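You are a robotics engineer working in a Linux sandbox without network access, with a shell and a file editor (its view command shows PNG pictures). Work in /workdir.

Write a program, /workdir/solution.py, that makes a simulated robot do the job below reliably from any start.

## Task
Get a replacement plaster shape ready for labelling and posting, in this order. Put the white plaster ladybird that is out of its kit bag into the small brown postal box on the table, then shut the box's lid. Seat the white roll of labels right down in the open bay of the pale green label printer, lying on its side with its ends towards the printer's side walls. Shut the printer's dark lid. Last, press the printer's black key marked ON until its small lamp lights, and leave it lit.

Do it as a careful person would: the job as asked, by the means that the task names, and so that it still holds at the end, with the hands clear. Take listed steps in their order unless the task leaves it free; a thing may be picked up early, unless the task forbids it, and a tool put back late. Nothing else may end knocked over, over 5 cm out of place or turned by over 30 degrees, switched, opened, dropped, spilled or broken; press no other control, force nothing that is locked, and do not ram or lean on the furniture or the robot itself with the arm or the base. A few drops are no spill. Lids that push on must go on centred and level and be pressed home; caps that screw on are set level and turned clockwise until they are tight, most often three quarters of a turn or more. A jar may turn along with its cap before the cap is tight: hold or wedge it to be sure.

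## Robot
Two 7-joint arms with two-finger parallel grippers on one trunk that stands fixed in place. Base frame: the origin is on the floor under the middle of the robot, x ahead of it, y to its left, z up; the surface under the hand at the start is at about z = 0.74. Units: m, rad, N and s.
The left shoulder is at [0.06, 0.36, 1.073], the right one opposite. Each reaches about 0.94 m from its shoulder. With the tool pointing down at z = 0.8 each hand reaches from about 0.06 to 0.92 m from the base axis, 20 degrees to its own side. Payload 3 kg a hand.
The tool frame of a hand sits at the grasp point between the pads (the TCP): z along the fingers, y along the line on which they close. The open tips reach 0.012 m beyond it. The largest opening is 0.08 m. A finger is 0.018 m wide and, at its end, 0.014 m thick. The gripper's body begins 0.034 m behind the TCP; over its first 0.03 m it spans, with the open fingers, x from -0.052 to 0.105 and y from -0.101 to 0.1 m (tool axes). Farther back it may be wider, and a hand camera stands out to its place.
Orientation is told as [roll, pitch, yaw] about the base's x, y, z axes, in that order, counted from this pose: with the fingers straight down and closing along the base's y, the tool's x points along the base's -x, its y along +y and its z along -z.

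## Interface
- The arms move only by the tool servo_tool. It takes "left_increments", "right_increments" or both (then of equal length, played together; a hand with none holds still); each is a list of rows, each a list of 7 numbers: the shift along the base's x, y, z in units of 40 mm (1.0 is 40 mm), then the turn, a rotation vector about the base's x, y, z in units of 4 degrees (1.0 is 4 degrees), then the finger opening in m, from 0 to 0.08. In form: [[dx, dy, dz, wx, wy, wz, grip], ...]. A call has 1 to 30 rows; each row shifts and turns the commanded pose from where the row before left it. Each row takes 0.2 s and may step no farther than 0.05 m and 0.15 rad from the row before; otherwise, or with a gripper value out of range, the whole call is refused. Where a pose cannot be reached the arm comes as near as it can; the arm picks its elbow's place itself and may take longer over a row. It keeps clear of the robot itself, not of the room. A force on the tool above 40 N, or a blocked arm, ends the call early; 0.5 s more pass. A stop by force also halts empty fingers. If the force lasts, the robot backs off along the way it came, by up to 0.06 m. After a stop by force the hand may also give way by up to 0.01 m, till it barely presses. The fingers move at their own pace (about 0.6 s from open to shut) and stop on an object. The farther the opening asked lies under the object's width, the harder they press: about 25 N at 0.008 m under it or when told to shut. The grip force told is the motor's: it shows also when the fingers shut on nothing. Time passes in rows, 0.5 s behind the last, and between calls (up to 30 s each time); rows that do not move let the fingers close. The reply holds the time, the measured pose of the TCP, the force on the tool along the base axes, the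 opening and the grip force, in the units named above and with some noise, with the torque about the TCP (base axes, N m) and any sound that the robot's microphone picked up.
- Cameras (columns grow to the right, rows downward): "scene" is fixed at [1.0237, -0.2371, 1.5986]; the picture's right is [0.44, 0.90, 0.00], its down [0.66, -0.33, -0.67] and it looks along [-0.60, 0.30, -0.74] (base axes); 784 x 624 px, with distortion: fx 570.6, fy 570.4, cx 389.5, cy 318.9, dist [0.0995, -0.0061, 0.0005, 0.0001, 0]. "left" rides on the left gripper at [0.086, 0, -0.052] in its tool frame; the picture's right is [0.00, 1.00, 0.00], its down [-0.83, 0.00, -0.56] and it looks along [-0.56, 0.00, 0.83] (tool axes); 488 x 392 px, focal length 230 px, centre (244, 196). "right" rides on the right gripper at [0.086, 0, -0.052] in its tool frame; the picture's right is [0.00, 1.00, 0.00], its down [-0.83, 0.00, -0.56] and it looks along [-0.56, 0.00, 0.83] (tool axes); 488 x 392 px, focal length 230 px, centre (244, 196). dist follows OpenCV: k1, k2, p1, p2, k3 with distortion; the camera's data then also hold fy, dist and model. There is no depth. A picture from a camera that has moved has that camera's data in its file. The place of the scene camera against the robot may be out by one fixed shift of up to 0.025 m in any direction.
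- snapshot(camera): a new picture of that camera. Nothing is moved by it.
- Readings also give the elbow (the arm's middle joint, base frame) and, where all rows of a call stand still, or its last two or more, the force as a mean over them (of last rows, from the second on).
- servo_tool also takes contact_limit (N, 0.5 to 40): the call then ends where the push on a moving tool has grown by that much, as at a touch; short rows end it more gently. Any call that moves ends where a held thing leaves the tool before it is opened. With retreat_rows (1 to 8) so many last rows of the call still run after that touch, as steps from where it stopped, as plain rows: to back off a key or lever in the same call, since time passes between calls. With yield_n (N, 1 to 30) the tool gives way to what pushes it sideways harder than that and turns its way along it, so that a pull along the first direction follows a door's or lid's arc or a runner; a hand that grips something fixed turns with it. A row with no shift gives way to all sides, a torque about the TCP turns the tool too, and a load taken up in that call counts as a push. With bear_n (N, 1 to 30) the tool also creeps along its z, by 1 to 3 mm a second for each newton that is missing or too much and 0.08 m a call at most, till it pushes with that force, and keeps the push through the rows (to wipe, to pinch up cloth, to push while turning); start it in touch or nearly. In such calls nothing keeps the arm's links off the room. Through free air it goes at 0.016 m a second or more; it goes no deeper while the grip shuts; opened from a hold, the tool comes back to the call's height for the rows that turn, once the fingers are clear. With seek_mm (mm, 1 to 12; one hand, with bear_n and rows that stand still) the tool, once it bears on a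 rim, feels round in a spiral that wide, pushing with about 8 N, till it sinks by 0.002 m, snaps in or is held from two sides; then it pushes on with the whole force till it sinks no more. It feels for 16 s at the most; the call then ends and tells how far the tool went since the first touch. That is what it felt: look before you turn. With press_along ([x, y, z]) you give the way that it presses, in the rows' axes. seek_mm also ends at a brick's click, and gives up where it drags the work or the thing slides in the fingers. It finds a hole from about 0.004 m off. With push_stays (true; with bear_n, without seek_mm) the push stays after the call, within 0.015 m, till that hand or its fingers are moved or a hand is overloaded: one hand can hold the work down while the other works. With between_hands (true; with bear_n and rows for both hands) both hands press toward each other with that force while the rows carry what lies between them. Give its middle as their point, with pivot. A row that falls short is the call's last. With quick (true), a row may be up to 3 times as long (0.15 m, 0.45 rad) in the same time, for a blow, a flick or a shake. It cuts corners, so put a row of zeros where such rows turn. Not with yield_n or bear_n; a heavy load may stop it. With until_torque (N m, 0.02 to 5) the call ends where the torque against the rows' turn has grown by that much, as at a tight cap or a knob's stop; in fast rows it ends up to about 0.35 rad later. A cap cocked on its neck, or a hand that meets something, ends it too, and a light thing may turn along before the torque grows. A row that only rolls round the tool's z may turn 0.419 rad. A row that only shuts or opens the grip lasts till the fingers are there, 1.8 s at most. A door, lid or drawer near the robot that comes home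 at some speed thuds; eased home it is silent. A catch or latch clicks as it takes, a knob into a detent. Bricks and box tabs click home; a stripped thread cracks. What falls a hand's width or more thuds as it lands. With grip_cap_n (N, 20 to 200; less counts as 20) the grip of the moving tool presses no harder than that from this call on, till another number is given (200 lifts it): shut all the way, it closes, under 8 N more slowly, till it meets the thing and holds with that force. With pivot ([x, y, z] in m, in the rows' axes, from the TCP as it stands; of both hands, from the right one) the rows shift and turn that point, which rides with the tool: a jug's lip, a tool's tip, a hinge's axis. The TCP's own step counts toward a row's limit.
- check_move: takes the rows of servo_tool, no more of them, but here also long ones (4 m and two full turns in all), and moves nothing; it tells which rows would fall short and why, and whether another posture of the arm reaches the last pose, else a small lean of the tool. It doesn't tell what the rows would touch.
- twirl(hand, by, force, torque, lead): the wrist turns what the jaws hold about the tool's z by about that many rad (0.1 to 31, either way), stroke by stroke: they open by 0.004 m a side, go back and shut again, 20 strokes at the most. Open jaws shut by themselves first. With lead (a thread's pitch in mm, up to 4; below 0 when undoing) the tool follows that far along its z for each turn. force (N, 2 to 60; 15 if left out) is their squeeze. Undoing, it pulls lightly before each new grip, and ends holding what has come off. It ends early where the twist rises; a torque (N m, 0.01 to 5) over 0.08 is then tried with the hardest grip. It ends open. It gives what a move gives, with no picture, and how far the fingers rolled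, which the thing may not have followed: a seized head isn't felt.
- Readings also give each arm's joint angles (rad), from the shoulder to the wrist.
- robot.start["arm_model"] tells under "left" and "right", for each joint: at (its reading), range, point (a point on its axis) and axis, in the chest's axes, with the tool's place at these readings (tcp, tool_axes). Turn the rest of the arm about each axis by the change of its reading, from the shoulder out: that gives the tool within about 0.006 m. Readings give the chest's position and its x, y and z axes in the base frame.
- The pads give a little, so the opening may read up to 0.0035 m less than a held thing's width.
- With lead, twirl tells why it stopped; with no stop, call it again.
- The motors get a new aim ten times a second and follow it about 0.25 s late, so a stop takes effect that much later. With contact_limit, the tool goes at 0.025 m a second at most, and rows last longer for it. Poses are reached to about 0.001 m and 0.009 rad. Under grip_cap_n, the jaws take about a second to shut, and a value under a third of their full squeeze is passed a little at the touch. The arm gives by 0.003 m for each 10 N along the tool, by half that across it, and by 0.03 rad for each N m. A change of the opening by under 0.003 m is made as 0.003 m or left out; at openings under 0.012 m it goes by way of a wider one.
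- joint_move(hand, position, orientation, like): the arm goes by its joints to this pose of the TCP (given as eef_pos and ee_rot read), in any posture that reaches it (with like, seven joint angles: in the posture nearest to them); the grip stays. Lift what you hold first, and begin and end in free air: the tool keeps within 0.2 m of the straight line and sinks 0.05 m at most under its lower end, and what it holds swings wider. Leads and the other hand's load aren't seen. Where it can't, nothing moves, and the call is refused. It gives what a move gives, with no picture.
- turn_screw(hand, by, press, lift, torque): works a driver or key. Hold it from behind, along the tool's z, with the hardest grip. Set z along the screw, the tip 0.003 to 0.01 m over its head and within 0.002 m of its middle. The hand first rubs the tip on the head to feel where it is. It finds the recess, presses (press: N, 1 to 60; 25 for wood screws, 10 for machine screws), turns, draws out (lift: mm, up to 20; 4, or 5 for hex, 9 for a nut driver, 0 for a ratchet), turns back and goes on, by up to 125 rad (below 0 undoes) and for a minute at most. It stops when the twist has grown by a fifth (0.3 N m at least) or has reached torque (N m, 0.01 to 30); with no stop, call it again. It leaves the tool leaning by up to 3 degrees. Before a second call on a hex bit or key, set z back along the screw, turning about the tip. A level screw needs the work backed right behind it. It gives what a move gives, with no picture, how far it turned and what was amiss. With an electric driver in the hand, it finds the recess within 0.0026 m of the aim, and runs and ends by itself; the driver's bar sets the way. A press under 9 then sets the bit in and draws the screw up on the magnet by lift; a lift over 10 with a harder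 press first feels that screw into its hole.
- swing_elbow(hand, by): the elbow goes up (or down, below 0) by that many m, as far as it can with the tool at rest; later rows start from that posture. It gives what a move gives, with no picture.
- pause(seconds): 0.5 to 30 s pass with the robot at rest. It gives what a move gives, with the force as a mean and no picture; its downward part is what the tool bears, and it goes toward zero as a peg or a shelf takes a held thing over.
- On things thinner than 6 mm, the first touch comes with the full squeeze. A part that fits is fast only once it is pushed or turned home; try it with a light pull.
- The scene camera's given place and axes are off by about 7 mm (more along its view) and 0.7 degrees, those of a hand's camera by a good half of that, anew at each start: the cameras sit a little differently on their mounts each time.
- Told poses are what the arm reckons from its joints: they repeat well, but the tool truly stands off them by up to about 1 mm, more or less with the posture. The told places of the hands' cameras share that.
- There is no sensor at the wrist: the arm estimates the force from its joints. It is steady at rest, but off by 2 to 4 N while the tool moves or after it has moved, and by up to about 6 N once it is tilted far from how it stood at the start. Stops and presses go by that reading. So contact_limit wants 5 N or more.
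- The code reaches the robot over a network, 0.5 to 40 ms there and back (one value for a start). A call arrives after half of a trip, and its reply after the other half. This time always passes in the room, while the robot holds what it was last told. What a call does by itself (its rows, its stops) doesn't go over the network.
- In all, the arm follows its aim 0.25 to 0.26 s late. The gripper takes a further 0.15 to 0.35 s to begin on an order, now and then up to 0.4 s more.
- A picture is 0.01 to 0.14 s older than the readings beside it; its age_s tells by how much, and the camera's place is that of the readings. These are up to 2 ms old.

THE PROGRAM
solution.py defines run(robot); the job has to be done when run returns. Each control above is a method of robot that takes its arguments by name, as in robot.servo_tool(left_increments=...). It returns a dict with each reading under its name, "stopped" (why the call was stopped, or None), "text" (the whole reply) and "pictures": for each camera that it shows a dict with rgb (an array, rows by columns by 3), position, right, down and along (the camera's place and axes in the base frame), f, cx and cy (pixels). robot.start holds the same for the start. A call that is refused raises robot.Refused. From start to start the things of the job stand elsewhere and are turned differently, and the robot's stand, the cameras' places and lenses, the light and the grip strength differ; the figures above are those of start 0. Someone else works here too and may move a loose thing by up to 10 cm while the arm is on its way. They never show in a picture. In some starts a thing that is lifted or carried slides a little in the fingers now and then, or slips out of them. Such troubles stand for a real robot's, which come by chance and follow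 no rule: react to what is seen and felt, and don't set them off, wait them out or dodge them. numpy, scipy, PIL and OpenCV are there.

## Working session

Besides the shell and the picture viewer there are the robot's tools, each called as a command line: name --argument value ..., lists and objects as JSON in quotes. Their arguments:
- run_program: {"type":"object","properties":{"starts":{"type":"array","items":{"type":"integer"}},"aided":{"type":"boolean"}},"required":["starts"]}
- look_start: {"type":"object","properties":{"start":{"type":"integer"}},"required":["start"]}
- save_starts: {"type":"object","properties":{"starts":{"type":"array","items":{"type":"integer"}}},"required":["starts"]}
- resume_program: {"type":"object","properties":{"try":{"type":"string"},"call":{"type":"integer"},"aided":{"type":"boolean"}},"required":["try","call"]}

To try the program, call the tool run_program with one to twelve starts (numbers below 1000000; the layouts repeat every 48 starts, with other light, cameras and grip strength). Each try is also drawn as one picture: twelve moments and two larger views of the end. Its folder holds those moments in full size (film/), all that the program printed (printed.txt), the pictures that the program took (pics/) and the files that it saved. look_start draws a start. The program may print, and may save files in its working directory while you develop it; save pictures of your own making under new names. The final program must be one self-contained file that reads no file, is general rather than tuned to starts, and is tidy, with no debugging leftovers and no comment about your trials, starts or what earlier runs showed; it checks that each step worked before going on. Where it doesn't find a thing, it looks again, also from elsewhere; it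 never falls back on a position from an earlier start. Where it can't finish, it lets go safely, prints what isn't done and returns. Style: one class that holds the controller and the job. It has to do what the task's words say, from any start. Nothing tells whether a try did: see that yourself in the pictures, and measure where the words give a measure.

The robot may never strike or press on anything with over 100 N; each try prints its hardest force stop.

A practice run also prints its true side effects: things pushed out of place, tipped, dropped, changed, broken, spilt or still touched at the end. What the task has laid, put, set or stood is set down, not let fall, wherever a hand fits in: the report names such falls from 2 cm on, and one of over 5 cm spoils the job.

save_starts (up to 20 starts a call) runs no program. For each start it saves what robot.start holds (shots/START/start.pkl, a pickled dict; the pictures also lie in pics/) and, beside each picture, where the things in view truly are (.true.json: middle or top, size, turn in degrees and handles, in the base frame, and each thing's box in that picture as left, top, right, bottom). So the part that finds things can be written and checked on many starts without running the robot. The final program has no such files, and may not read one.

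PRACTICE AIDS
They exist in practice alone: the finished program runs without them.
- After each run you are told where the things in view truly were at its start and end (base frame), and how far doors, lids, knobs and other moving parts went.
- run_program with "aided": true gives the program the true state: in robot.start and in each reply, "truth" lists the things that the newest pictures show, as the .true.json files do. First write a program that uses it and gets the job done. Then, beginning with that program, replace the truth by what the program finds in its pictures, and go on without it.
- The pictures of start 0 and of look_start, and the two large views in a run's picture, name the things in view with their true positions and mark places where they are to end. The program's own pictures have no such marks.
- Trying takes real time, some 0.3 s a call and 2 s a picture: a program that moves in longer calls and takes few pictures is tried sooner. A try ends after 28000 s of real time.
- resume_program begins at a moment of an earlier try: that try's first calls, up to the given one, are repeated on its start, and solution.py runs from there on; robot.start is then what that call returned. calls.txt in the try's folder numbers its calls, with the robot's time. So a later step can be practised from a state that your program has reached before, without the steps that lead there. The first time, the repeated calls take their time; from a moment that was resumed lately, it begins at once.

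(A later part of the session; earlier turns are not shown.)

View /workdir/v/m.png

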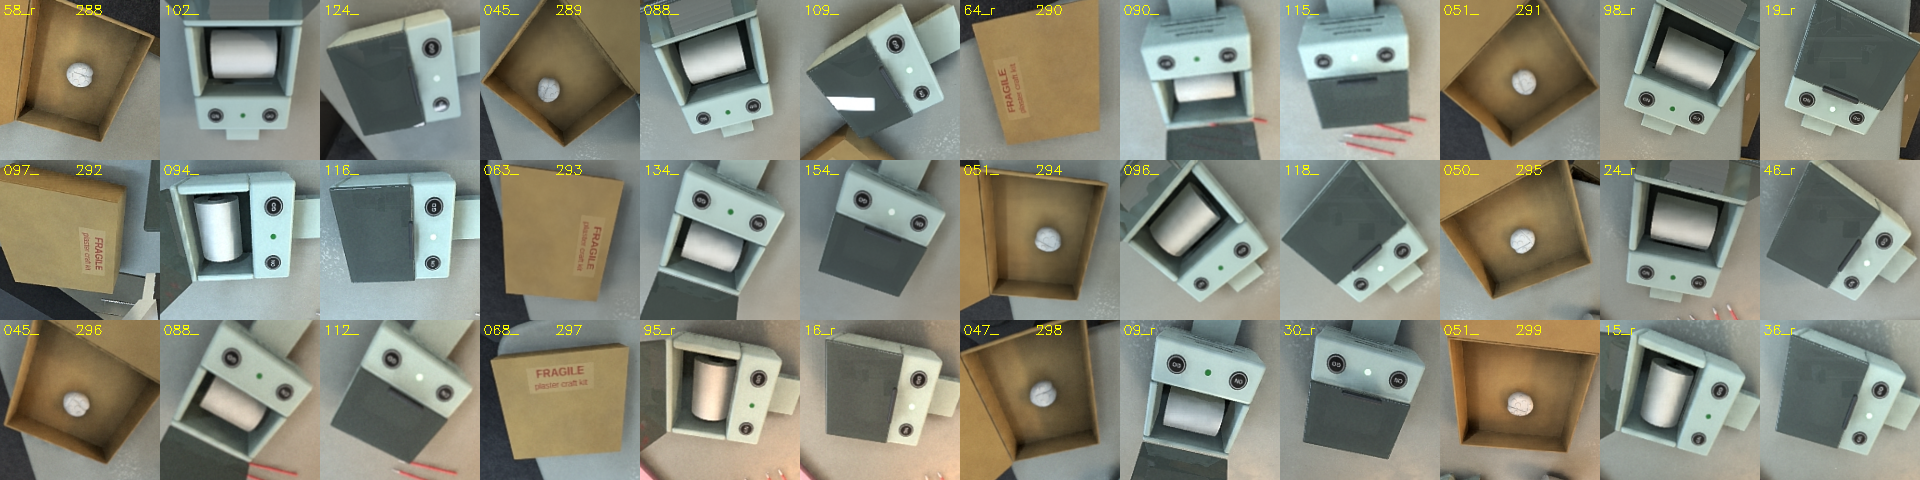

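```bash
cd /workdir && cat solution.py
```

```text
"""Pack the plaster ladybird, load the label printer and switch it on.

The place of a thing on the table is [x, y, yaw]; if the roll stands on its end,
the height of its foot is a fourth value.  The pose of a tool is
[x, y, z, yaw, lean_x, lean_y]: fingers down, turned by yaw, then leant by a
level rotation vector.  A solid is a cuboid: (centre, half sizes, axes).
"""
import itertools
from types import SimpleNamespace

import cv2
import numpy as np
from scipy.spatial.transform import Rotation

TABLE = 0.74
UP = np.array([0.0, 0.0, 1.0])
DEG = np.pi / 180

# ---------------------------------------------------------------- the robot
HANDS = ("left", "right")
SHOULDER = {"left": np.array([0.06, 0.36, 1.073]), "right": np.array([0.06, -0.36, 1.073])}
REST = {"left": np.array([0.40, 0.47, 1.12, 0.3, 0, 0]), "right": np.array([0.40, -0.47, 1.12, -0.3, 0, 0])}
WRIST_TURN = {"left": (-3.40, 1.85), "right": (-1.85, 3.40)}
WRIST_REACH = 0.714
UPPER_ARM, FOREARM, ARM_RADIUS = 0.3266, 0.3928, 0.06
BULGE = {"left": 0.075, "right": -0.075}    # how far the forearm stands out sideways at the wrist
FINGERS_DOWN = np.diag([-1.0, 1.0, -1.0])
OPEN, TIP, PAD = 0.08, 0.012, 0.009
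CAMERA_PLACE = np.array([0.086, 0.0, -0.052])
CAMERA_AXES = np.array([[0, 1, 0], [-0.827, 0, -0.562], [-0.562, 0, 0.827]]).T
FREE, LOADED, NEAR, CREEP = 0.04, 0.02, 0.008, 0.001    # metres a row
HOVER = 0.05

# --------------------------------------------------------------- the things
# Box and printer: the origin lies under the middle of the hollow, y points to the hinge.
BOX_FLOOR = 0.004
RIM, BAY_FLOOR = 0.070, 0.012
ON_KEY, GO_KEY, LAMP = np.array([[-0.03, -0.055, 0.072], [0.03, -0.055, 0.072], [0, -0.055, 0.0705]])
KEY_RADIUS = 0.009
ROLL_LENGTH, ROLL_RADIUS, CORE_RADIUS = 0.064, 0.0235, 0.008
ROLL_DEPTH = TIP + ROLL_RADIUS - 0.007    # from the TCP to the roll's axis, held by the edge of its ends
TOPPLE = 60 * DEG    # a lean well past the balance of the standing roll
LADYBIRD_RADIUS = 0.0183
VIEW_POINTS = {"box": [0, 0.01, 0.045], "printer": [0, -0.03, RIM], "roll": [0, 0, 0.047], "ladybird": [0, 0, 0.013]}
VIEW_HEIGHTS = {"box": 0.27, "printer": 0.22, "roll": 0.2, "ladybird": 0.2}
# Of each hollow: how far off its middle a thing lies inside, its floor, the height from which the hand goes in,
# between which heights over the planned one the hand must land, and the opening with which it lets go.
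HOLLOWS = {
    "box": SimpleNamespace(size=(0.07, 0.06), floor=BOX_FLOOR, hover=0.065, landing=(-0.0055, 0.015), opening=0.05),
    "printer": SimpleNamespace(size=(0.035, 0.025), floor=BAY_FLOOR, hover=0.06, landing=(-0.0035, 0.004),
                               opening=0.074),
}
LIDS = {
    "box": SimpleNamespace(hinge=np.array([0, 0.0675, 0.047]), length=0.137, face=0.001, open=130 * DEG,
                           push_radius=0.118, push_sides=(0.0, -0.025, 0.025)),
    "printer": SimpleNamespace(hinge=np.array([0, 0.039, 0.072]), length=0.072, face=0.003, open=110 * DEG,
                               push_radius=0.056, push_sides=(-0.037, 0.037)),
}


# ----------------------------------------------------------------- geometry
def rotation(vector):
    return cv2.Rodrigues(np.array(vector, float))[0]


def turn(yaw):
    c, s = np.cos(yaw), np.sin(yaw)
    return np.array([[c, -s, 0], [s, c, 0], [0, 0, 1]])


def wrap(angle, period=2 * np.pi):
    return (angle + period / 2) % period - period / 2


def unit(vectors):
    return vectors / np.maximum(np.linalg.norm(vectors, axis=-1, keepdims=True), 1e-9)


def degrees(*angles):
    """The angles, given in degrees, and their negatives."""
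    return np.unique([*angles, *(-a for a in angles)]) * DEG


def origin_of(place):
    return np.array([place[0], place[1], TABLE])


def on_table(place, points):
    """Points of a thing's own frame in the base frame."""
    return np.asarray(points) @ turn(place[2]).T + origin_of(place)


def place_change(kind, old, new):
    """About how far the parts of a thing move from one place to another."""
    swing = wrap(new[2] - old[2], np.pi if kind == "roll" else 2 * np.pi) * (kind != "ladybird")
    return np.linalg.norm([*(new[:2] - old[:2]), 0.04 * swing, 0.04 * (stands(old) != stands(new))])


def tool_axes(pose):
    return rotation([pose[4], pose[5], 0]) @ turn(pose[3]) @ FINGERS_DOWN


def tool_pose(position, axes, near_yaw=0.0):
    z = axes[:, 2]
    lean = unit(np.array([z[1], -z[0], 0])) * np.arccos(np.clip(-z[2], -1, 1))
    level = rotation(-lean) @ axes @ FINGERS_DOWN
    yaw = near_yaw + wrap(np.arctan2(level[1, 0], level[0, 0]) - near_yaw)
    return np.array([*position, yaw, lean[0], lean[1]])


def nodded(yaw, nod, cant=0.0):
    """Tool axes leant about the closing line (nod > 0 lifts the camera), then about the level line across it."""
    return turn(yaw) @ rotation([cant, 0, 0]) @ rotation([0, nod, 0]) @ FINGERS_DOWN


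def shifted(pose, shift):
    return pose + np.array([*shift, 0, 0, 0])


def raised(pose, height):
    return shifted(pose, height * UP)


def backed(pose, distance):
    return shifted(pose, -distance * tool_axes(pose)[:, 2])


def between(poses, step, turn_step):
    """Poses along the straight lines through the given ones, without the first."""
    out = []
    for a, b in zip(poses, poses[1:]):
        swing = abs(b[3] - a[3]) + np.linalg.norm(b[4:] - a[4:])
        count = max(1, int(np.ceil(max(np.linalg.norm(b[:3] - a[:3]) / step, swing / turn_step))))
        out += [a + (b - a) * k / count for k in range(1, count + 1)]
    return out


def cuboid(x0, x1, y0, y1, z0, z1):
    low, high = np.array([x0, y0, z0]), np.array([x1, y1, z1])
    return (low + high) / 2, np.abs(high - low) / 2, np.eye(3)


def placed(solids, axes, origin):
    return [(axes @ centre + origin, half, axes @ own) for centre, half, own in solids]


def surface(solids, spacing):
    """Points on the faces of the solids, their corners included."""
    out = []
    for centre, half, axes in solids:
        lines = [np.linspace(-h, h, int(np.ceil(2 * h / spacing)) + 1) for h in half]
        grid = np.stack(np.meshgrid(*lines), -1).reshape(-1, 3)
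        out.append(grid[(np.abs(grid) > half - 1e-9).any(1)] @ axes.T + centre)
    return np.vstack(out)


def gap_to(points, solids):
    """The least distance of each point from the solids."""
    gaps = [np.linalg.norm(np.maximum(np.abs((points - centre) @ axes) - half, 0), axis=1)
            for centre, half, axes in solids]
    return np.min(gaps, axis=0)


def gap_to_line(points, a, b):
    along = np.clip((points - a) @ (b - a) / ((b - a) @ (b - a)), 0, 1)
    return np.linalg.norm(points - a - along[:, None] * (b - a), axis=1)


def hidden(points, eye, solids, margin):
    """Which points the solids, grown by margin, hide from the eye."""
    covered = np.zeros(len(points), bool)
    for centre, half, axes in solids:
        start, way = (eye - centre) @ axes, (points - eye) @ axes
        size = np.maximum(half + margin, 1e-5)
        way = np.where(np.abs(way) < 1e-9, 1e-9, way)
        a, b = (-size - start) / way, (size - start) / way
        enter, leave = np.minimum(a, b).max(1), np.maximum(a, b).min(1)
        covered |= (enter < leave) & (leave > 0) & (enter < 1)
    return covered


def rings(radii, levels, count=24):
    """Level ellipses with the given pairs of half axes."""
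    t = np.linspace(0, 2 * np.pi, count, endpoint=False)
    return np.vstack([np.c_[a * np.cos(t), b * np.sin(t), np.full(count, z)] for (a, b), z in zip(radii, levels)])


# ------------------------------------------------------------------- shapes
PALM = [cuboid(-0.022, 0.022, -0.104, 0.104, -0.060, -0.034), cuboid(-0.033, 0.033, -0.107, 0.107, -0.110, -0.060),
        cuboid(-0.053, -0.020, -0.016, 0.016, -0.082, -0.034), cuboid(0.068, 0.108, -0.018, 0.018, -0.080, -0.035),
        cuboid(0.030, 0.075, -0.008, 0.008, -0.098, -0.060), cuboid(-0.040, 0.040, -0.096, 0.096, -0.150, -0.105),
        cuboid(-0.045, 0.045, -0.045, 0.045, -0.280, -0.100)]
PALM_CORNERS = surface(PALM, 1.0)


def fingers(opening):
    parts = [(PAD, 0.0, 0.014, -0.007, TIP), (0.0105, 0.006, 0.021, -0.018, -0.007),
             (0.0105, 0.0, 0.027, -0.036, -0.018)]
    return [cuboid(-x, x, side * (opening / 2 + y0), side * (opening / 2 + y1), z0, z1)
            for x, y0, y1, z0, z1 in parts for side in (-1, 1)]


def lid_axes(angle):
    """Columns: along the hinge, from the free edge to the hinge, out of the outer face."""
    return rotation([-angle, 0, 0])


def lid_solids(kind, angle):
    lid = LIDS[kind]
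    if kind == "box":
        parts = [cuboid(-0.08, 0.08, -lid.length, 0, -0.001, lid.face),
                 cuboid(-0.075, 0.075, -0.131, -0.129, -0.019, 0)]
    else:
        parts = [cuboid(-0.052, 0.052, -lid.length, 0, 0, lid.face),
                 cuboid(-0.02, 0.02, -0.072, -0.064, lid.face, 0.009)]
    return placed(parts, lid_axes(angle), lid.hinge)


BODIES = {
    "box": [cuboid(-0.08, 0.08, -0.0675, 0.0675, 0, BOX_FLOOR),
            cuboid(-0.08, 0.08, -0.0675, -0.065, 0, 0.045), cuboid(-0.08, 0.08, 0.065, 0.0675, 0, 0.045),
            cuboid(-0.08, -0.0775, -0.0675, 0.0675, 0, 0.045), cuboid(0.0775, 0.08, -0.0675, 0.0675, 0, 0.045)],
    "printer": [cuboid(-0.052, 0.052, -0.073, 0.04, 0, BAY_FLOOR), cuboid(-0.052, 0.052, -0.073, -0.033, 0, RIM),
                cuboid(-0.052, -0.044, -0.033, 0.04, 0, RIM), cuboid(0.044, 0.052, -0.033, 0.04, 0, RIM),
                cuboid(-0.052, 0.052, 0.033, 0.04, 0, RIM), cuboid(-0.022, 0.022, -0.123, -0.073, 0, 0.022)],
}
STANDING_ROLL = rings([(ROLL_RADIUS, ROLL_RADIUS)] * 5, np.linspace(0, ROLL_LENGTH, 5), 32)
HULLS = {
    "standing roll": STANDING_ROLL,
    "roll": STANDING_ROLL[:, [2, 0, 1]] + [-ROLL_LENGTH / 2, 0, ROLL_RADIUS],
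    "ladybird": rings(np.outer([1, 0.98, 0.84, 0.5], [LADYBIRD_RADIUS] * 2), [0, 0.005, 0.010, 0.013]),
}


def stands(place):
    return len(place) > 3


def hull_at(kind, place):
    """Points on the roll or the ladybird at a place."""
    return on_table(place, STANDING_ROLL + place[3] * UP if stands(place) else HULLS[kind])


def solids_of(kind, place, lid=None):
    """Where the parts of the box or the printer are; without the lid if no angle is given for it."""
    parts = BODIES[kind] + ([] if lid is None else lid_solids(kind, lid))
    return placed(parts, turn(place[2]), origin_of(place))


def arm_shape(hand, pose):
    """Wrist centre, elbow (taken as up), the wrist's distance from the shoulder and the last joint's turn."""
    axes = tool_axes(pose)
    z, ahead = axes[:, 2], -axes[:, 0]
    foot = pose[:3] - 0.207 * z
    forearm = unit(foot - SHOULDER[hand])
    for _ in range(2):
        out = unit(forearm - (forearm @ z) * z)
        wrist = foot - 0.088 * out
        reach = np.linalg.norm(wrist - SHOULDER[hand])
        line = unit(wrist - SHOULDER[hand])
        along = (reach ** 2 + UPPER_ARM ** 2 - FOREARM ** 2) / (2 * reach)
        rise = np.sqrt(max(UPPER_ARM ** 2 - along ** 2, 0))
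        elbow = SHOULDER[hand] + along * line + rise * unit(UP - line[2] * line)
        forearm = unit(wrist - elbow)
    plain = pose[3] - np.arctan2(line[1], line[0])
    twist = plain + wrap(np.arctan2(-np.cross(out, ahead) @ z, out @ ahead) - plain)
    return wrist, elbow, reach, twist


def clearance(hand, pose, solids, points):
    """The least gap between the points and the arm with these solids on its tool."""
    if not len(points):
        return np.inf
    axes = tool_axes(pose)
    wrist, elbow, _, _ = arm_shape(hand, pose)
    foot = pose[:3] - 0.207 * axes[:, 2]
    bulge = wrist + BULGE[hand] * unit(np.cross(axes[:, 2], foot - wrist))
    links = ((foot, wrist), (wrist, elbow), (bulge, elbow))
    gap = min(gap_to_line(points, a, b).min() for a, b in links) - ARM_RADIUS
    near = points[np.linalg.norm(points - pose[:3], axis=1) < 0.24]
    return min(gap, gap_to((near - pose[:3]) @ axes, solids).min()) if len(near) else gap


def with_turns(hand, position, axes):
    """The poses with these axes that the last joint can take: none, one or two."""
    bearing = position - SHOULDER[hand]
    pose = tool_pose(position, axes, np.arctan2(bearing[1], bearing[0]))
    twist = arm_shape(hand, pose)[3]
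    low, high = WRIST_TURN[hand]
    return [pose + [0, 0, 0, k, 0, 0] for k in (0, -2 * np.pi, 2 * np.pi) if low < twist + k < high]


def cheapest(options, extra_cost):
    """The option whose cost plus extra_cost (costly to work out, inf if ruled out) is least, or None."""
    best = None
    for option in sorted(options, key=lambda o: o.cost):
        if best is not None and option.cost >= best.total:
            break
        option.total = option.cost + extra_cost(option)
        if option.total < (np.inf if best is None else best.total):
            best = option
    return best



# ------------------------------------------------------------------- vision
# A set of edges has one row for each sample: its point, its direction, and +1 or -1
# if the picture is brighter or darker on its left (0 if either may be).
EDGE_CONTRAST = 0.022
CELL = 0.003
COLOUR_AXES = np.array([[1 / 3, 1 / 3, 1 / 3], [0.7, 0, -0.7], [-0.6, 1.2, -0.6]], np.float32)


def edges_along(corners, brighter=0, spacing=0.005, closed=False):
    corners = np.array([*corners, corners[0]] if closed else corners, float)
    lengths = np.r_[0, np.cumsum(np.linalg.norm(np.diff(corners, axis=0), axis=1))]
    count = max(2, round(lengths[-1] / spacing))
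    marks = (np.arange(count) + 0.5) / count * lengths[-1]
    piece = np.searchsorted(lengths, marks) - 1
    way = unit(corners[piece + 1] - corners[piece])
    return np.c_[corners[piece] + way * (marks - lengths[piece])[:, None], way, np.full(count, brighter)]


def oblong(x0, x1, y0, y1, z, brighter=0, spacing=0.006, rounded=0.002):
    corners = np.array([[x0, y0, z], [x1, y0, z], [x1, y1, z], [x0, y1, z]], float)
    sides = [(a, b, rounded * unit(b - a)) for a, b in zip(corners, np.roll(corners, -1, 0))]
    return np.vstack([edges_along([a + cut, b - cut], brighter, spacing) for a, b, cut in sides])


def circle(centre, radius, brighter, spacing=0.002):
    return edges_along(centre + rings([(radius, radius)], [0], 96), brighter, spacing, closed=True)


def level_grid(half_width, y0, y1, z):
    return np.array(list(itertools.product(np.linspace(-half_width, half_width, 5), np.linspace(y0, y1, 5), [z])))


def moved(edges, axes, origin):
    return np.c_[edges[:, :3] @ axes.T + origin, edges[:, 3:6] @ axes.T, edges[:, 6]]


def pad_edges():
    """The outline of the black pads of the open fingers, in the axes of the hand's camera."""
    lines = [[(PAD, 0.0415, 0.0083), (PAD, 0.047, 0.0083)], [(PAD, 0.0485, 0.007), (PAD, 0.0485, -0.005)],
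             [(0.007, 0.048, -0.006), (-0.006, 0.048, -0.006)], [(-PAD, 0.0465, -0.006), (-PAD, 0.041, -0.006)],
             [(-PAD, 0.0398, -0.005), (-PAD, 0.0398, -0.001)]]
    right = np.vstack([edges_along(line, 1, 0.0007) for line in lines])
    edges = np.vstack([right, right * [1, -1, 1, 1, -1, 1, -1]])
< truncated lines 349-1155 >
...e with each hand's camera."""
        self.overview = []
        for hand in sorted(HANDS, key=lambda hand: hand == self.active):
            self.use(hand, OPEN)
            side = np.sign(SHOULDER[hand][1])
            for x, nod in ((0.52, 18 * DEG), (0.72, 7 * DEG)):
                position = np.array([x, side * (0.13 + shift), 1.08])
                self.travel(hand, tool_pose(position, nodded(-0.2 * side, nod)))
                self.overview.append(self.look(hand))

    def search(self, kind, anew=True):
        """Find a thing anywhere on the table, from more places until it is seen clearly."""
        sightings = []
        for attempt, shift in enumerate((0.0, 0.12, -0.1)):
            if attempt or anew:
                self.survey(shift)
            sightings += filter(None, (self.find(kind, picture) for picture in self.overview))
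            if any(sighting.score > SURE for sighting in sightings):
                break
        if not sightings:
            raise RuntimeError(f"the {kind} was not found")
        self.places[kind] = max(sightings, key=lambda sighting: sighting.score).place

    def inspect(self, kind):
        """Look at a thing from close by and note where it is; returns the picture."""
        for attempt in range(4):
            if attempt > 1:
                self.search(kind)
            target = on_table(self.places[kind], VIEW_POINTS[kind])
            view = attempt != 1 and self.plan_view(target, VIEW_HEIGHTS[kind]) or self.plan_view(target, 0.3)
            if view:
                self.use(view.hand, OPEN)
                self.travel(view.hand, view.pose)
                picture = self.watch(kind, view.hand)
                if picture:
                    return picture
        raise RuntimeError(f"the {kind} could not be seen from close by")

    def watch(self, kind, hand):
        """Measure a thing's place with the hand's camera until it is at rest; returns the picture if it was seen."""
        for _ in range(6):
            picture, before = self.look(hand), self.places[kind]
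            sighting = self.find(kind, picture, before)
            if sighting is None:
                return None
            self.places[kind] = sighting.place
            if place_change(kind, before, sighting.place) < 0.005:
                break
            self.reading = self.robot.pause(seconds=0.5)
        return picture

    def recheck(self, kind, hand, pose):
        """Look again before going in: the pose, corrected for what is seen, or None if the thing has been moved."""
        planned, hover, opening = self.places[kind], self.pose(hand), self.grip[hand]
        unseen = not self.watch(kind, hand) and kind in HULLS
        if unseen:
            self.inspect(kind)
        place = self.places[kind]
        if place_change(kind, planned, place) > 0.008:
            return None
        if unseen:
            self.use(hand, opening)
            if not self.travel(hand, hover):
                return None
        swing = turn(0.0 if kind == "ladybird" else wrap(place[2] - planned[2], np.pi))
        return tool_pose(origin_of(place) + swing @ (pose[:3] - origin_of(planned)), swing @ tool_axes(pose), pose[3])

    def has_moved(self, kind, hand):
        """Whether the hand's camera clearly shows a thing away from its place; if so, the new one is noted."""
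        sighting = self.find(kind, self.look(hand), self.places[kind])
        if not sighting or sighting.score < SURE or place_change(kind, self.places[kind], sighting.place) < 0.011:
            return False
        self.places[kind] = sighting.place
        return True

    # ----------------------------------------------------------- handling
    def pick(self, kind, plan):
        """Grasp a thing and lift it a little; says False if plan() finds no grasp."""
        for _ in range(8):
            grasp = plan()
            if grasp is None:
                return False
            hand = grasp.hand
            self.use(hand, grasp.opening)
            if not self.travel(hand, backed(grasp.pose, HOVER)):
                self.inspect(kind)
                continue
            grasp.pose = self.recheck(kind, hand, grasp.pose)
            if grasp.pose is None:
                continue
            if self.close_on(kind, grasp):
                return True
            self.let_go(hand, grasp.opening)
            if not self.watch(kind, hand):
                self.inspect(kind)
        raise RuntimeError(f"the {kind} could not be picked up")

    def close_on(self, kind, grasp):
        """Go down round the thing, make sure that it is still there, grip and lift; says whether it is held."""
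        hand, place = grasp.hand, self.places[kind]
        stopped = (self.move(hand, [backed(grasp.pose, 0.03), backed(grasp.pose, 0.004)], NEAR, contact_limit=7)
                   or self.move(hand, [grasp.pose], CREEP, contact_limit=7))
        if (stopped and not self.arrived(hand, grasp.pose, 0.0025)) or self.has_moved(kind, hand):
            return False
        self.set_grip(hand, 0.0)
        grasp.kind, grasp.pose, self.held = kind, self.pose(hand), grasp
        points = (hull_at(kind, place) - grasp.pose[:3]) @ tool_axes(grasp.pose)
        grasp.solid, grasp.hang = cuboid(*np.c_[points.min(0), points.max(0)].ravel()), points[:, 2].max()
        if not grasp.size[0] < self.width(hand) < grasp.size[1]:
            return False
        self.move(hand, [raised(grasp.pose, 0.015)], NEAR)
        return self.holds()

    def holds(self):
        return bool(self.held) and self.width(self.held.hand) > 0.7 * self.held.size[0]

    def still_held(self):
        """If the held thing has slipped out, note that it is to be looked for below the hand."""
        if self.held and not self.holds():
            grasp, self.held = self.held, None
            print(f"The {grasp.kind} slipped out of the fingers.")
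            self.places[grasp.kind] = np.array([*self.pose(grasp.hand)[:2], self.places[grasp.kind][2]])
        return bool(self.held)

    def carry(self, goal):
        """Take the held thing to a pose; says whether it is still held."""
        for _ in range(3):
            if self.travel(self.held.hand, goal) or not self.holds():
                return self.still_held()
        raise RuntimeError(f"the hand is held up while it carries the {self.held.kind}")

    def let_go(self, hand, opening):
        self.set_grip(hand, opening)
        self.held = None
        self.move(hand, [backed(self.pose(hand), HOVER)], NEAR)

    def lay_down(self, pose, place):
        """Set the held thing on the table."""
        grasp = self.held
        if self.carry(raised(pose, 0.015)):
            self.touch(grasp.hand, pose, 0.004, 6)
            self.let_go(grasp.hand, grasp.opening)
            self.places[grasp.kind] = place

    def set_into(self, holder, plan):
        """Lower the held thing into the box or the printer and let it go, or else lay it back where it lay."""
        grasp, hollow = self.held, HOLLOWS[holder]
        for _ in range(3):
            goal = plan()
            if goal is None:
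                raise RuntimeError(f"the hand cannot reach into the {holder}")
            if not self.carry(raised(goal.pose, hollow.hover)):
                return
            pose = self.recheck(holder, grasp.hand, goal.pose)
            if pose is None:
                continue
            self.move(grasp.hand, [raised(pose, hollow.hover)], NEAR)
            height = self.touch(grasp.hand, pose, 0.005, 6)
            if not self.still_held():
                return
            if hollow.landing[0] < height < hollow.landing[1]:
                self.move(grasp.hand, [raised(pose, height + 0.001)], CREEP)
                self.let_go(grasp.hand, hollow.opening)
                spot = pose[:2] if holder == "box" else self.places[holder][:2]
                self.places[grasp.kind] = np.array([*spot, self.places[holder][2]])
                return
            self.move(grasp.hand, [raised(pose, hollow.hover)], NEAR)
            break
        self.lay_down(grasp.pose, self.places[grasp.kind])
        self.inspect(holder)

    def drag(self, kind, next_grasp):
        """Slide a thing that cannot be grasped where it lies, with the closed fingertips on top of it."""
        slide = self.plan_drag(kind, next_grasp)
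        if slide is None:
            raise RuntimeError(f"no hand can get at the {kind} where it lies")
        hand, pose = slide.press.hand, slide.press.pose
        self.use(hand, 0.0)
        pose = self.recheck(kind, hand, pose) if self.travel(hand, backed(pose, HOVER)) else None
        if pose is None:
            return
        stopped = self.move(hand, [raised(pose, 0.012)], NEAR, contact_limit=7)
        if not stopped and self.touch(hand, pose, 0.004, 7) < 0.005:
            start = self.pose(hand)
            path = [start] * 4 + between([start, shifted(start, slide.shift)], NEAR / 2, 1)
            self.play(hand, self.rows(hand, path), bear_n=8, press_along=[0, 0, -1])
            self.places[kind] = slide.place
        clear = raised(self.pose(hand), 0.008)
        self.move(hand, [clear, backed(clear, HOVER)], NEAR)

    def move_roll(self, next_grasp):
        """Lay the roll elsewhere on the table, so that next_grasp() finds one."""
        def plan():
            return self.plan_grasp("roll", self.roll_moving_grasps())

        if not self.pick("roll", plan):
            self.drag("roll", plan)
            return
        goal = self.plan_roll_stand(self.held, next_grasp)
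        if goal is None:
            raise RuntimeError("there is no free place to lay the roll")
        self.lay_down(goal.pose, goal.place)

    # ------------------------------------------------------------ the job
    def find_things(self):
        self.survey()
        for kind in ("printer", "box", "roll", "ladybird"):
            self.search(kind, anew=False)
        marks = [self.places[kind][:2] for kind in ("roll", "ladybird")]
        self.free_spots = bare_spots(self.overview, marks, self.solids_besides(None))
        for kind in BODIES:
            self.gauge_lid(kind, self.inspect(kind))
        self.inspect("roll")

    def pack_ladybird(self):
        def plan():
            return self.plan_grasp("ladybird", self.ladybird_grasps())

        for _ in range(7):
            self.inspect("ladybird")
            if self.holder_of(self.places["ladybird"]) == "box":
                del self.places["ladybird"]
                return
            if self.pick("ladybird", plan):
                self.set_into("box", self.plan_into_box)
            elif self.cost_at("roll", np.zeros(3), plan) == np.inf:
                self.drag("ladybird", plan)
            else:
                self.inspect("roll")
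                self.move_roll(plan)
                self.inspect("roll")
        raise RuntimeError("the ladybird is not in the box")

    def shut_lid(self, kind):
        for _ in range(6):
            self.gauge_lid(kind, self.inspect(kind))
            if self.lids[kind] == 0:
                return
            sweep = self.plan_lid(kind)
            if sweep is None:
                raise RuntimeError(f"no hand can get behind the lid of the {kind}")
            hand, poses = sweep.hand, sweep.poses
            self.use(hand, 0.0)
            if not self.travel(hand, backed(poses[0], 0.04)) or self.has_moved(kind, hand):
                continue
            if not (self.move(hand, poses[:1], NEAR, contact_limit=7) or self.move(hand, poses[1:-3], NEAR)
                    or self.move(hand, poses[-3:-1], NEAR / 2)):
                height = self.touch(hand, poses[-1], 0.006, 10)
                if height > -0.004:
                    self.lids[kind] = height / LIDS[kind].push_radius if height > 0.003 else 0.0
            self.move(hand, [backed(self.pose(hand), 0.05)], LOADED)
        raise RuntimeError(f"the lid of the {kind} is not shut")

    def load_roll(self):
        for _ in range(8):
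            self.inspect("roll")
            if self.holder_of(self.places["roll"]) == "printer" and not stands(self.places["roll"]):
                if abs(wrap(self.places.pop("roll")[2] - self.places["printer"][2], np.pi)) > 25 * DEG:
                    raise RuntimeError("the roll lies askew in the bay")
                return
            ways = [way for way in (self.plan_into_bay(hand) for hand in HANDS) if way]
            if not ways:
                raise RuntimeError("no hand reaches the printer's bay")
            hands = [way.hand for way in ways if way.total < min(other.total for other in ways) + 3]

            def plan():
                return self.plan_grasp("roll", self.roll_end_grasps(hands))

            if self.pick("roll", plan):
                self.set_into("printer", lambda: self.plan_into_bay(self.held.hand))
            else:
                self.move_roll(plan)
        raise RuntimeError("the roll is not in the bay")

    def switch_on(self):
        for force in (8, 8, 10, 12, 15):
            press = self.plan_key()
            if press is None:
                raise RuntimeError("no hand reaches the ON key")
            hand = press.hand
            self.use(hand, 0.0)
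            arrived = self.travel(hand, raised(press.pose, 0.04))
            pose = self.recheck("printer", hand, press.pose) if arrived else None
            if pose is not None:
                self.move(hand, [raised(pose, 0.04)], NEAR)
                self.touch(hand, pose, 0.006, force)
                self.move(hand, [raised(pose, 0.04)], NEAR)
            glow = lamp_glow(self.inspect("printer"), self.places["printer"])
            if glow > LIT:
                return
            if np.isnan(glow):
                raise RuntimeError("the printer's lamp cannot be seen")
        raise RuntimeError("the printer's lamp is not lit")

    def withdraw(self):
        """Put back what is still held, and take both hands clear."""
        if self.still_held():
            grasp = self.held
            self.travel(grasp.hand, raised(grasp.pose, 0.015))
            self.touch(grasp.hand, grasp.pose, 0.004, 6)
            self.let_go(grasp.hand, grasp.opening)
        for hand in HANDS:
            self.park(hand)

    def work(self):
        steps = [("find the things", self.find_things),
                 ("put the ladybird into the box", self.pack_ladybird),
                 ("shut the box", lambda: self.shut_lid("box")),
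                 ("seat the roll in the printer", self.load_roll),
                 ("shut the printer", lambda: self.shut_lid("printer")),
                 ("switch the printer on", self.switch_on)]
        try:
            while steps:
                steps[0][1]()
                print("Done:", steps.pop(0)[0])
        except (RuntimeError, self.robot.Refused) as trouble:
            print(f"Stopped: {trouble}. Not done: {'; '.join(name for name, _ in steps)}.")
        self.withdraw()


def run(robot):
    Job(robot).work()
```

```bash
cd /workdir && ls runs | tail -14; ls runs/027_*start290; for s in 290 292 293 297; do d=$(ls -d runs/027_*start$s); echo == $d; cat $d/printed.txt; ls $d/pics/*.png | xargs -n1 basename | tr '\n' ' '; echo; done; cat tools/mont.py; cat tools/recs.py | head -40
```

```text
026_start3
026_start4
027_start288
027_start289
027_start290
027_start291
027_start292
027_start293
027_start294
027_start295
027_start296
027_start297
027_start298
027_start299
calls.txt
film
film.png
pics
printed.txt
solution.py
== runs/027_start290
Done: find the things
Done: put the ladybird into the box
Done: shut the box
Done: seat the roll in the printer
Done: shut the printer
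Done: switch the printer on
000_left.png 000_right.png 000_scene.png 003_right.png 006_right.png 010_left.png 012_left.png 015_left.png 017_left.png 020_left.png 022_left.png 025_left.png 028_left.png 033_left.png 044_left.png 046_left.png 050_right.png 062_right.png 064_right.png 068_left.png 070_left.png 074_left.png 079_left.png 088_left.png 090_left.png 094_right.png 104_right.png 108_left.png 115_left.png 
== runs/027_start292
Done: find the things
Done: put the ladybird into the box
Done: shut the box
Done: seat the roll in the printer
Done: shut the printer
Done: switch the printer on
000_left.png 000_right.png 000_scene.png 003_right.png 006_right.png 010_left.png 012_left.png 015_left.png 017_left.png 020_left.png 022_left.png 025_left.png 028_left.png 035_left.png 045_left.png 047_left.png 049_left.png 052_left.png 054_left.png 065_left.png 068_left.png 070_left.png 073_left.png 076_left.png 083_left.png 092_left.png 094_left.png 097_left.png 106_left.png 109_left.png 116_left.png 
== runs/027_start293
Done: find the things
Done: put the ladybird into the box
Done: shut the box
The roll slipped out of the fingers.
Done: seat the roll in the printer
Done: shut the printer
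Done: switch the printer on
000_left.png 000_right.png 000_scene.png 003_right.png 006_right.png 010_left.png 012_left.png 015_left.png 017_left.png 020_left.png 022_left.png 024_left.png 027_left.png 030_left.png 037_left.png 047_left.png 049_left.png 052_left.png 063_left.png 066_left.png 068_left.png 072_left.png 082_left.png 085_left.png 088_left.png 094_left.png 096_left.png 098_left.png 102_left.png 112_left.png 114_left.png 118_left.png 122_left.png 132_left.png 134_left.png 136_left.png 145_left.png 147_left.png 154_left.png 
== runs/027_start297
Done: find the things
Done: put the ladybird into the box
Done: shut the box
Done: seat the roll in the printer
Done: shut the printer
Done: switch the printer on
000_left.png 000_right.png 000_scene.png 003_right.png 006_right.png 010_left.png 012_left.png 015_left.png 019_right.png 023_left.png 025_left.png 028_left.png 030_left.png 032_left.png 036_left.png 042_left.png 052_left.png 055_left.png 057_left.png 068_left.png 070_left.png 073_left.png 076_left.png 081_left.png 092_right.png 095_right.png 097_right.png 106_right.png 109_right.png 116_right.png 
import sys,cv2,numpy as np
out=sys.argv[1]; cols=int(sys.argv[2]); sc=float(sys.argv[3]); fs=sys.argv[4:]
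ims=[]
for f in fs:
    im=cv2.imread(f); im=cv2.resize(im,None,fx=sc,fy=sc,interpolation=cv2.INTER_AREA if sc<1 else cv2.INTER_CUBIC)
    cv2.putText(im,f[-34:],(3,14),0,0.45,(0,255,255),1); ims.append(im)
h=max(i.shape[0] for i in ims); w=max(i.shape[1] for i in ims)
rows=(len(ims)+cols-1)//cols
M=np.zeros((rows*h,cols*w,3),np.uint8)
for k,i in enumerate(ims): M[k//cols*h:k//cols*h+i.shape[0],k%cols*w:k%cols*w+i.shape[1]]=i
cv2.imwrite(out,M)
import sys,glob,pickle; sys.path[:0]=['/workdir','/workdir/tools']
import numpy as np,cv2
def load(f):
    r=pickle.load(open(f,'rb')); r['pic']['rgb']=cv2.imdecode(r.pop('png'),1); r['file']=f; return r
def sheet(ims,cols=4,sc=1,out='/workdir/v/m.png'):
    h=max(i.shape[0] for i in ims); w=max(i.shape[1] for i in ims); M=np.zeros((-(-len(ims)//cols)*h,cols*w,3),np.uint8)
    for k,i in enumerate(ims): M[k//cols*h:k//cols*h+i.shape[0],k%cols*w:k%cols*w+i.shape[1]]=i
    cv2.imwrite(out,cv2.resize(M,None,fx=sc,fy=sc,interpolation=cv2.INTER_AREA))
def label(im,t): cv2.putText(im,t,(3,14),0,.45,(0,255,255),1); return im
if __name__=='__main__':
    fs=sorted(glob.glob(sys.argv[1]+'/p[0-9]*.pkl')); fs=fs[int(sys.argv[2]):int(sys.argv[3])] if sys.argv[2:] else fs
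    sheet([label(np.ascontiguousarray(r['pic']['rgb'][...,::-1]),r['file'][-7:-4]+' '+' '.join(r['chain'][::-1])) for r in map(load,fs)],5,.8)
```

```bash
cd /workdir && python3 tools/mont.py v/m.png 4 0.8 runs/027_start290/pics/046_left.png runs/027_start292/pics/049_left.png runs/027_start293/pics/049_left.png runs/027_start297/pics/055_left.png runs/027_start290/pics/050_right.png runs/027_start292/pics/052_left.png runs/027_start293/pics/052_left.png runs/027_start297/pics/057_left.png
```

```text
(no output)
```

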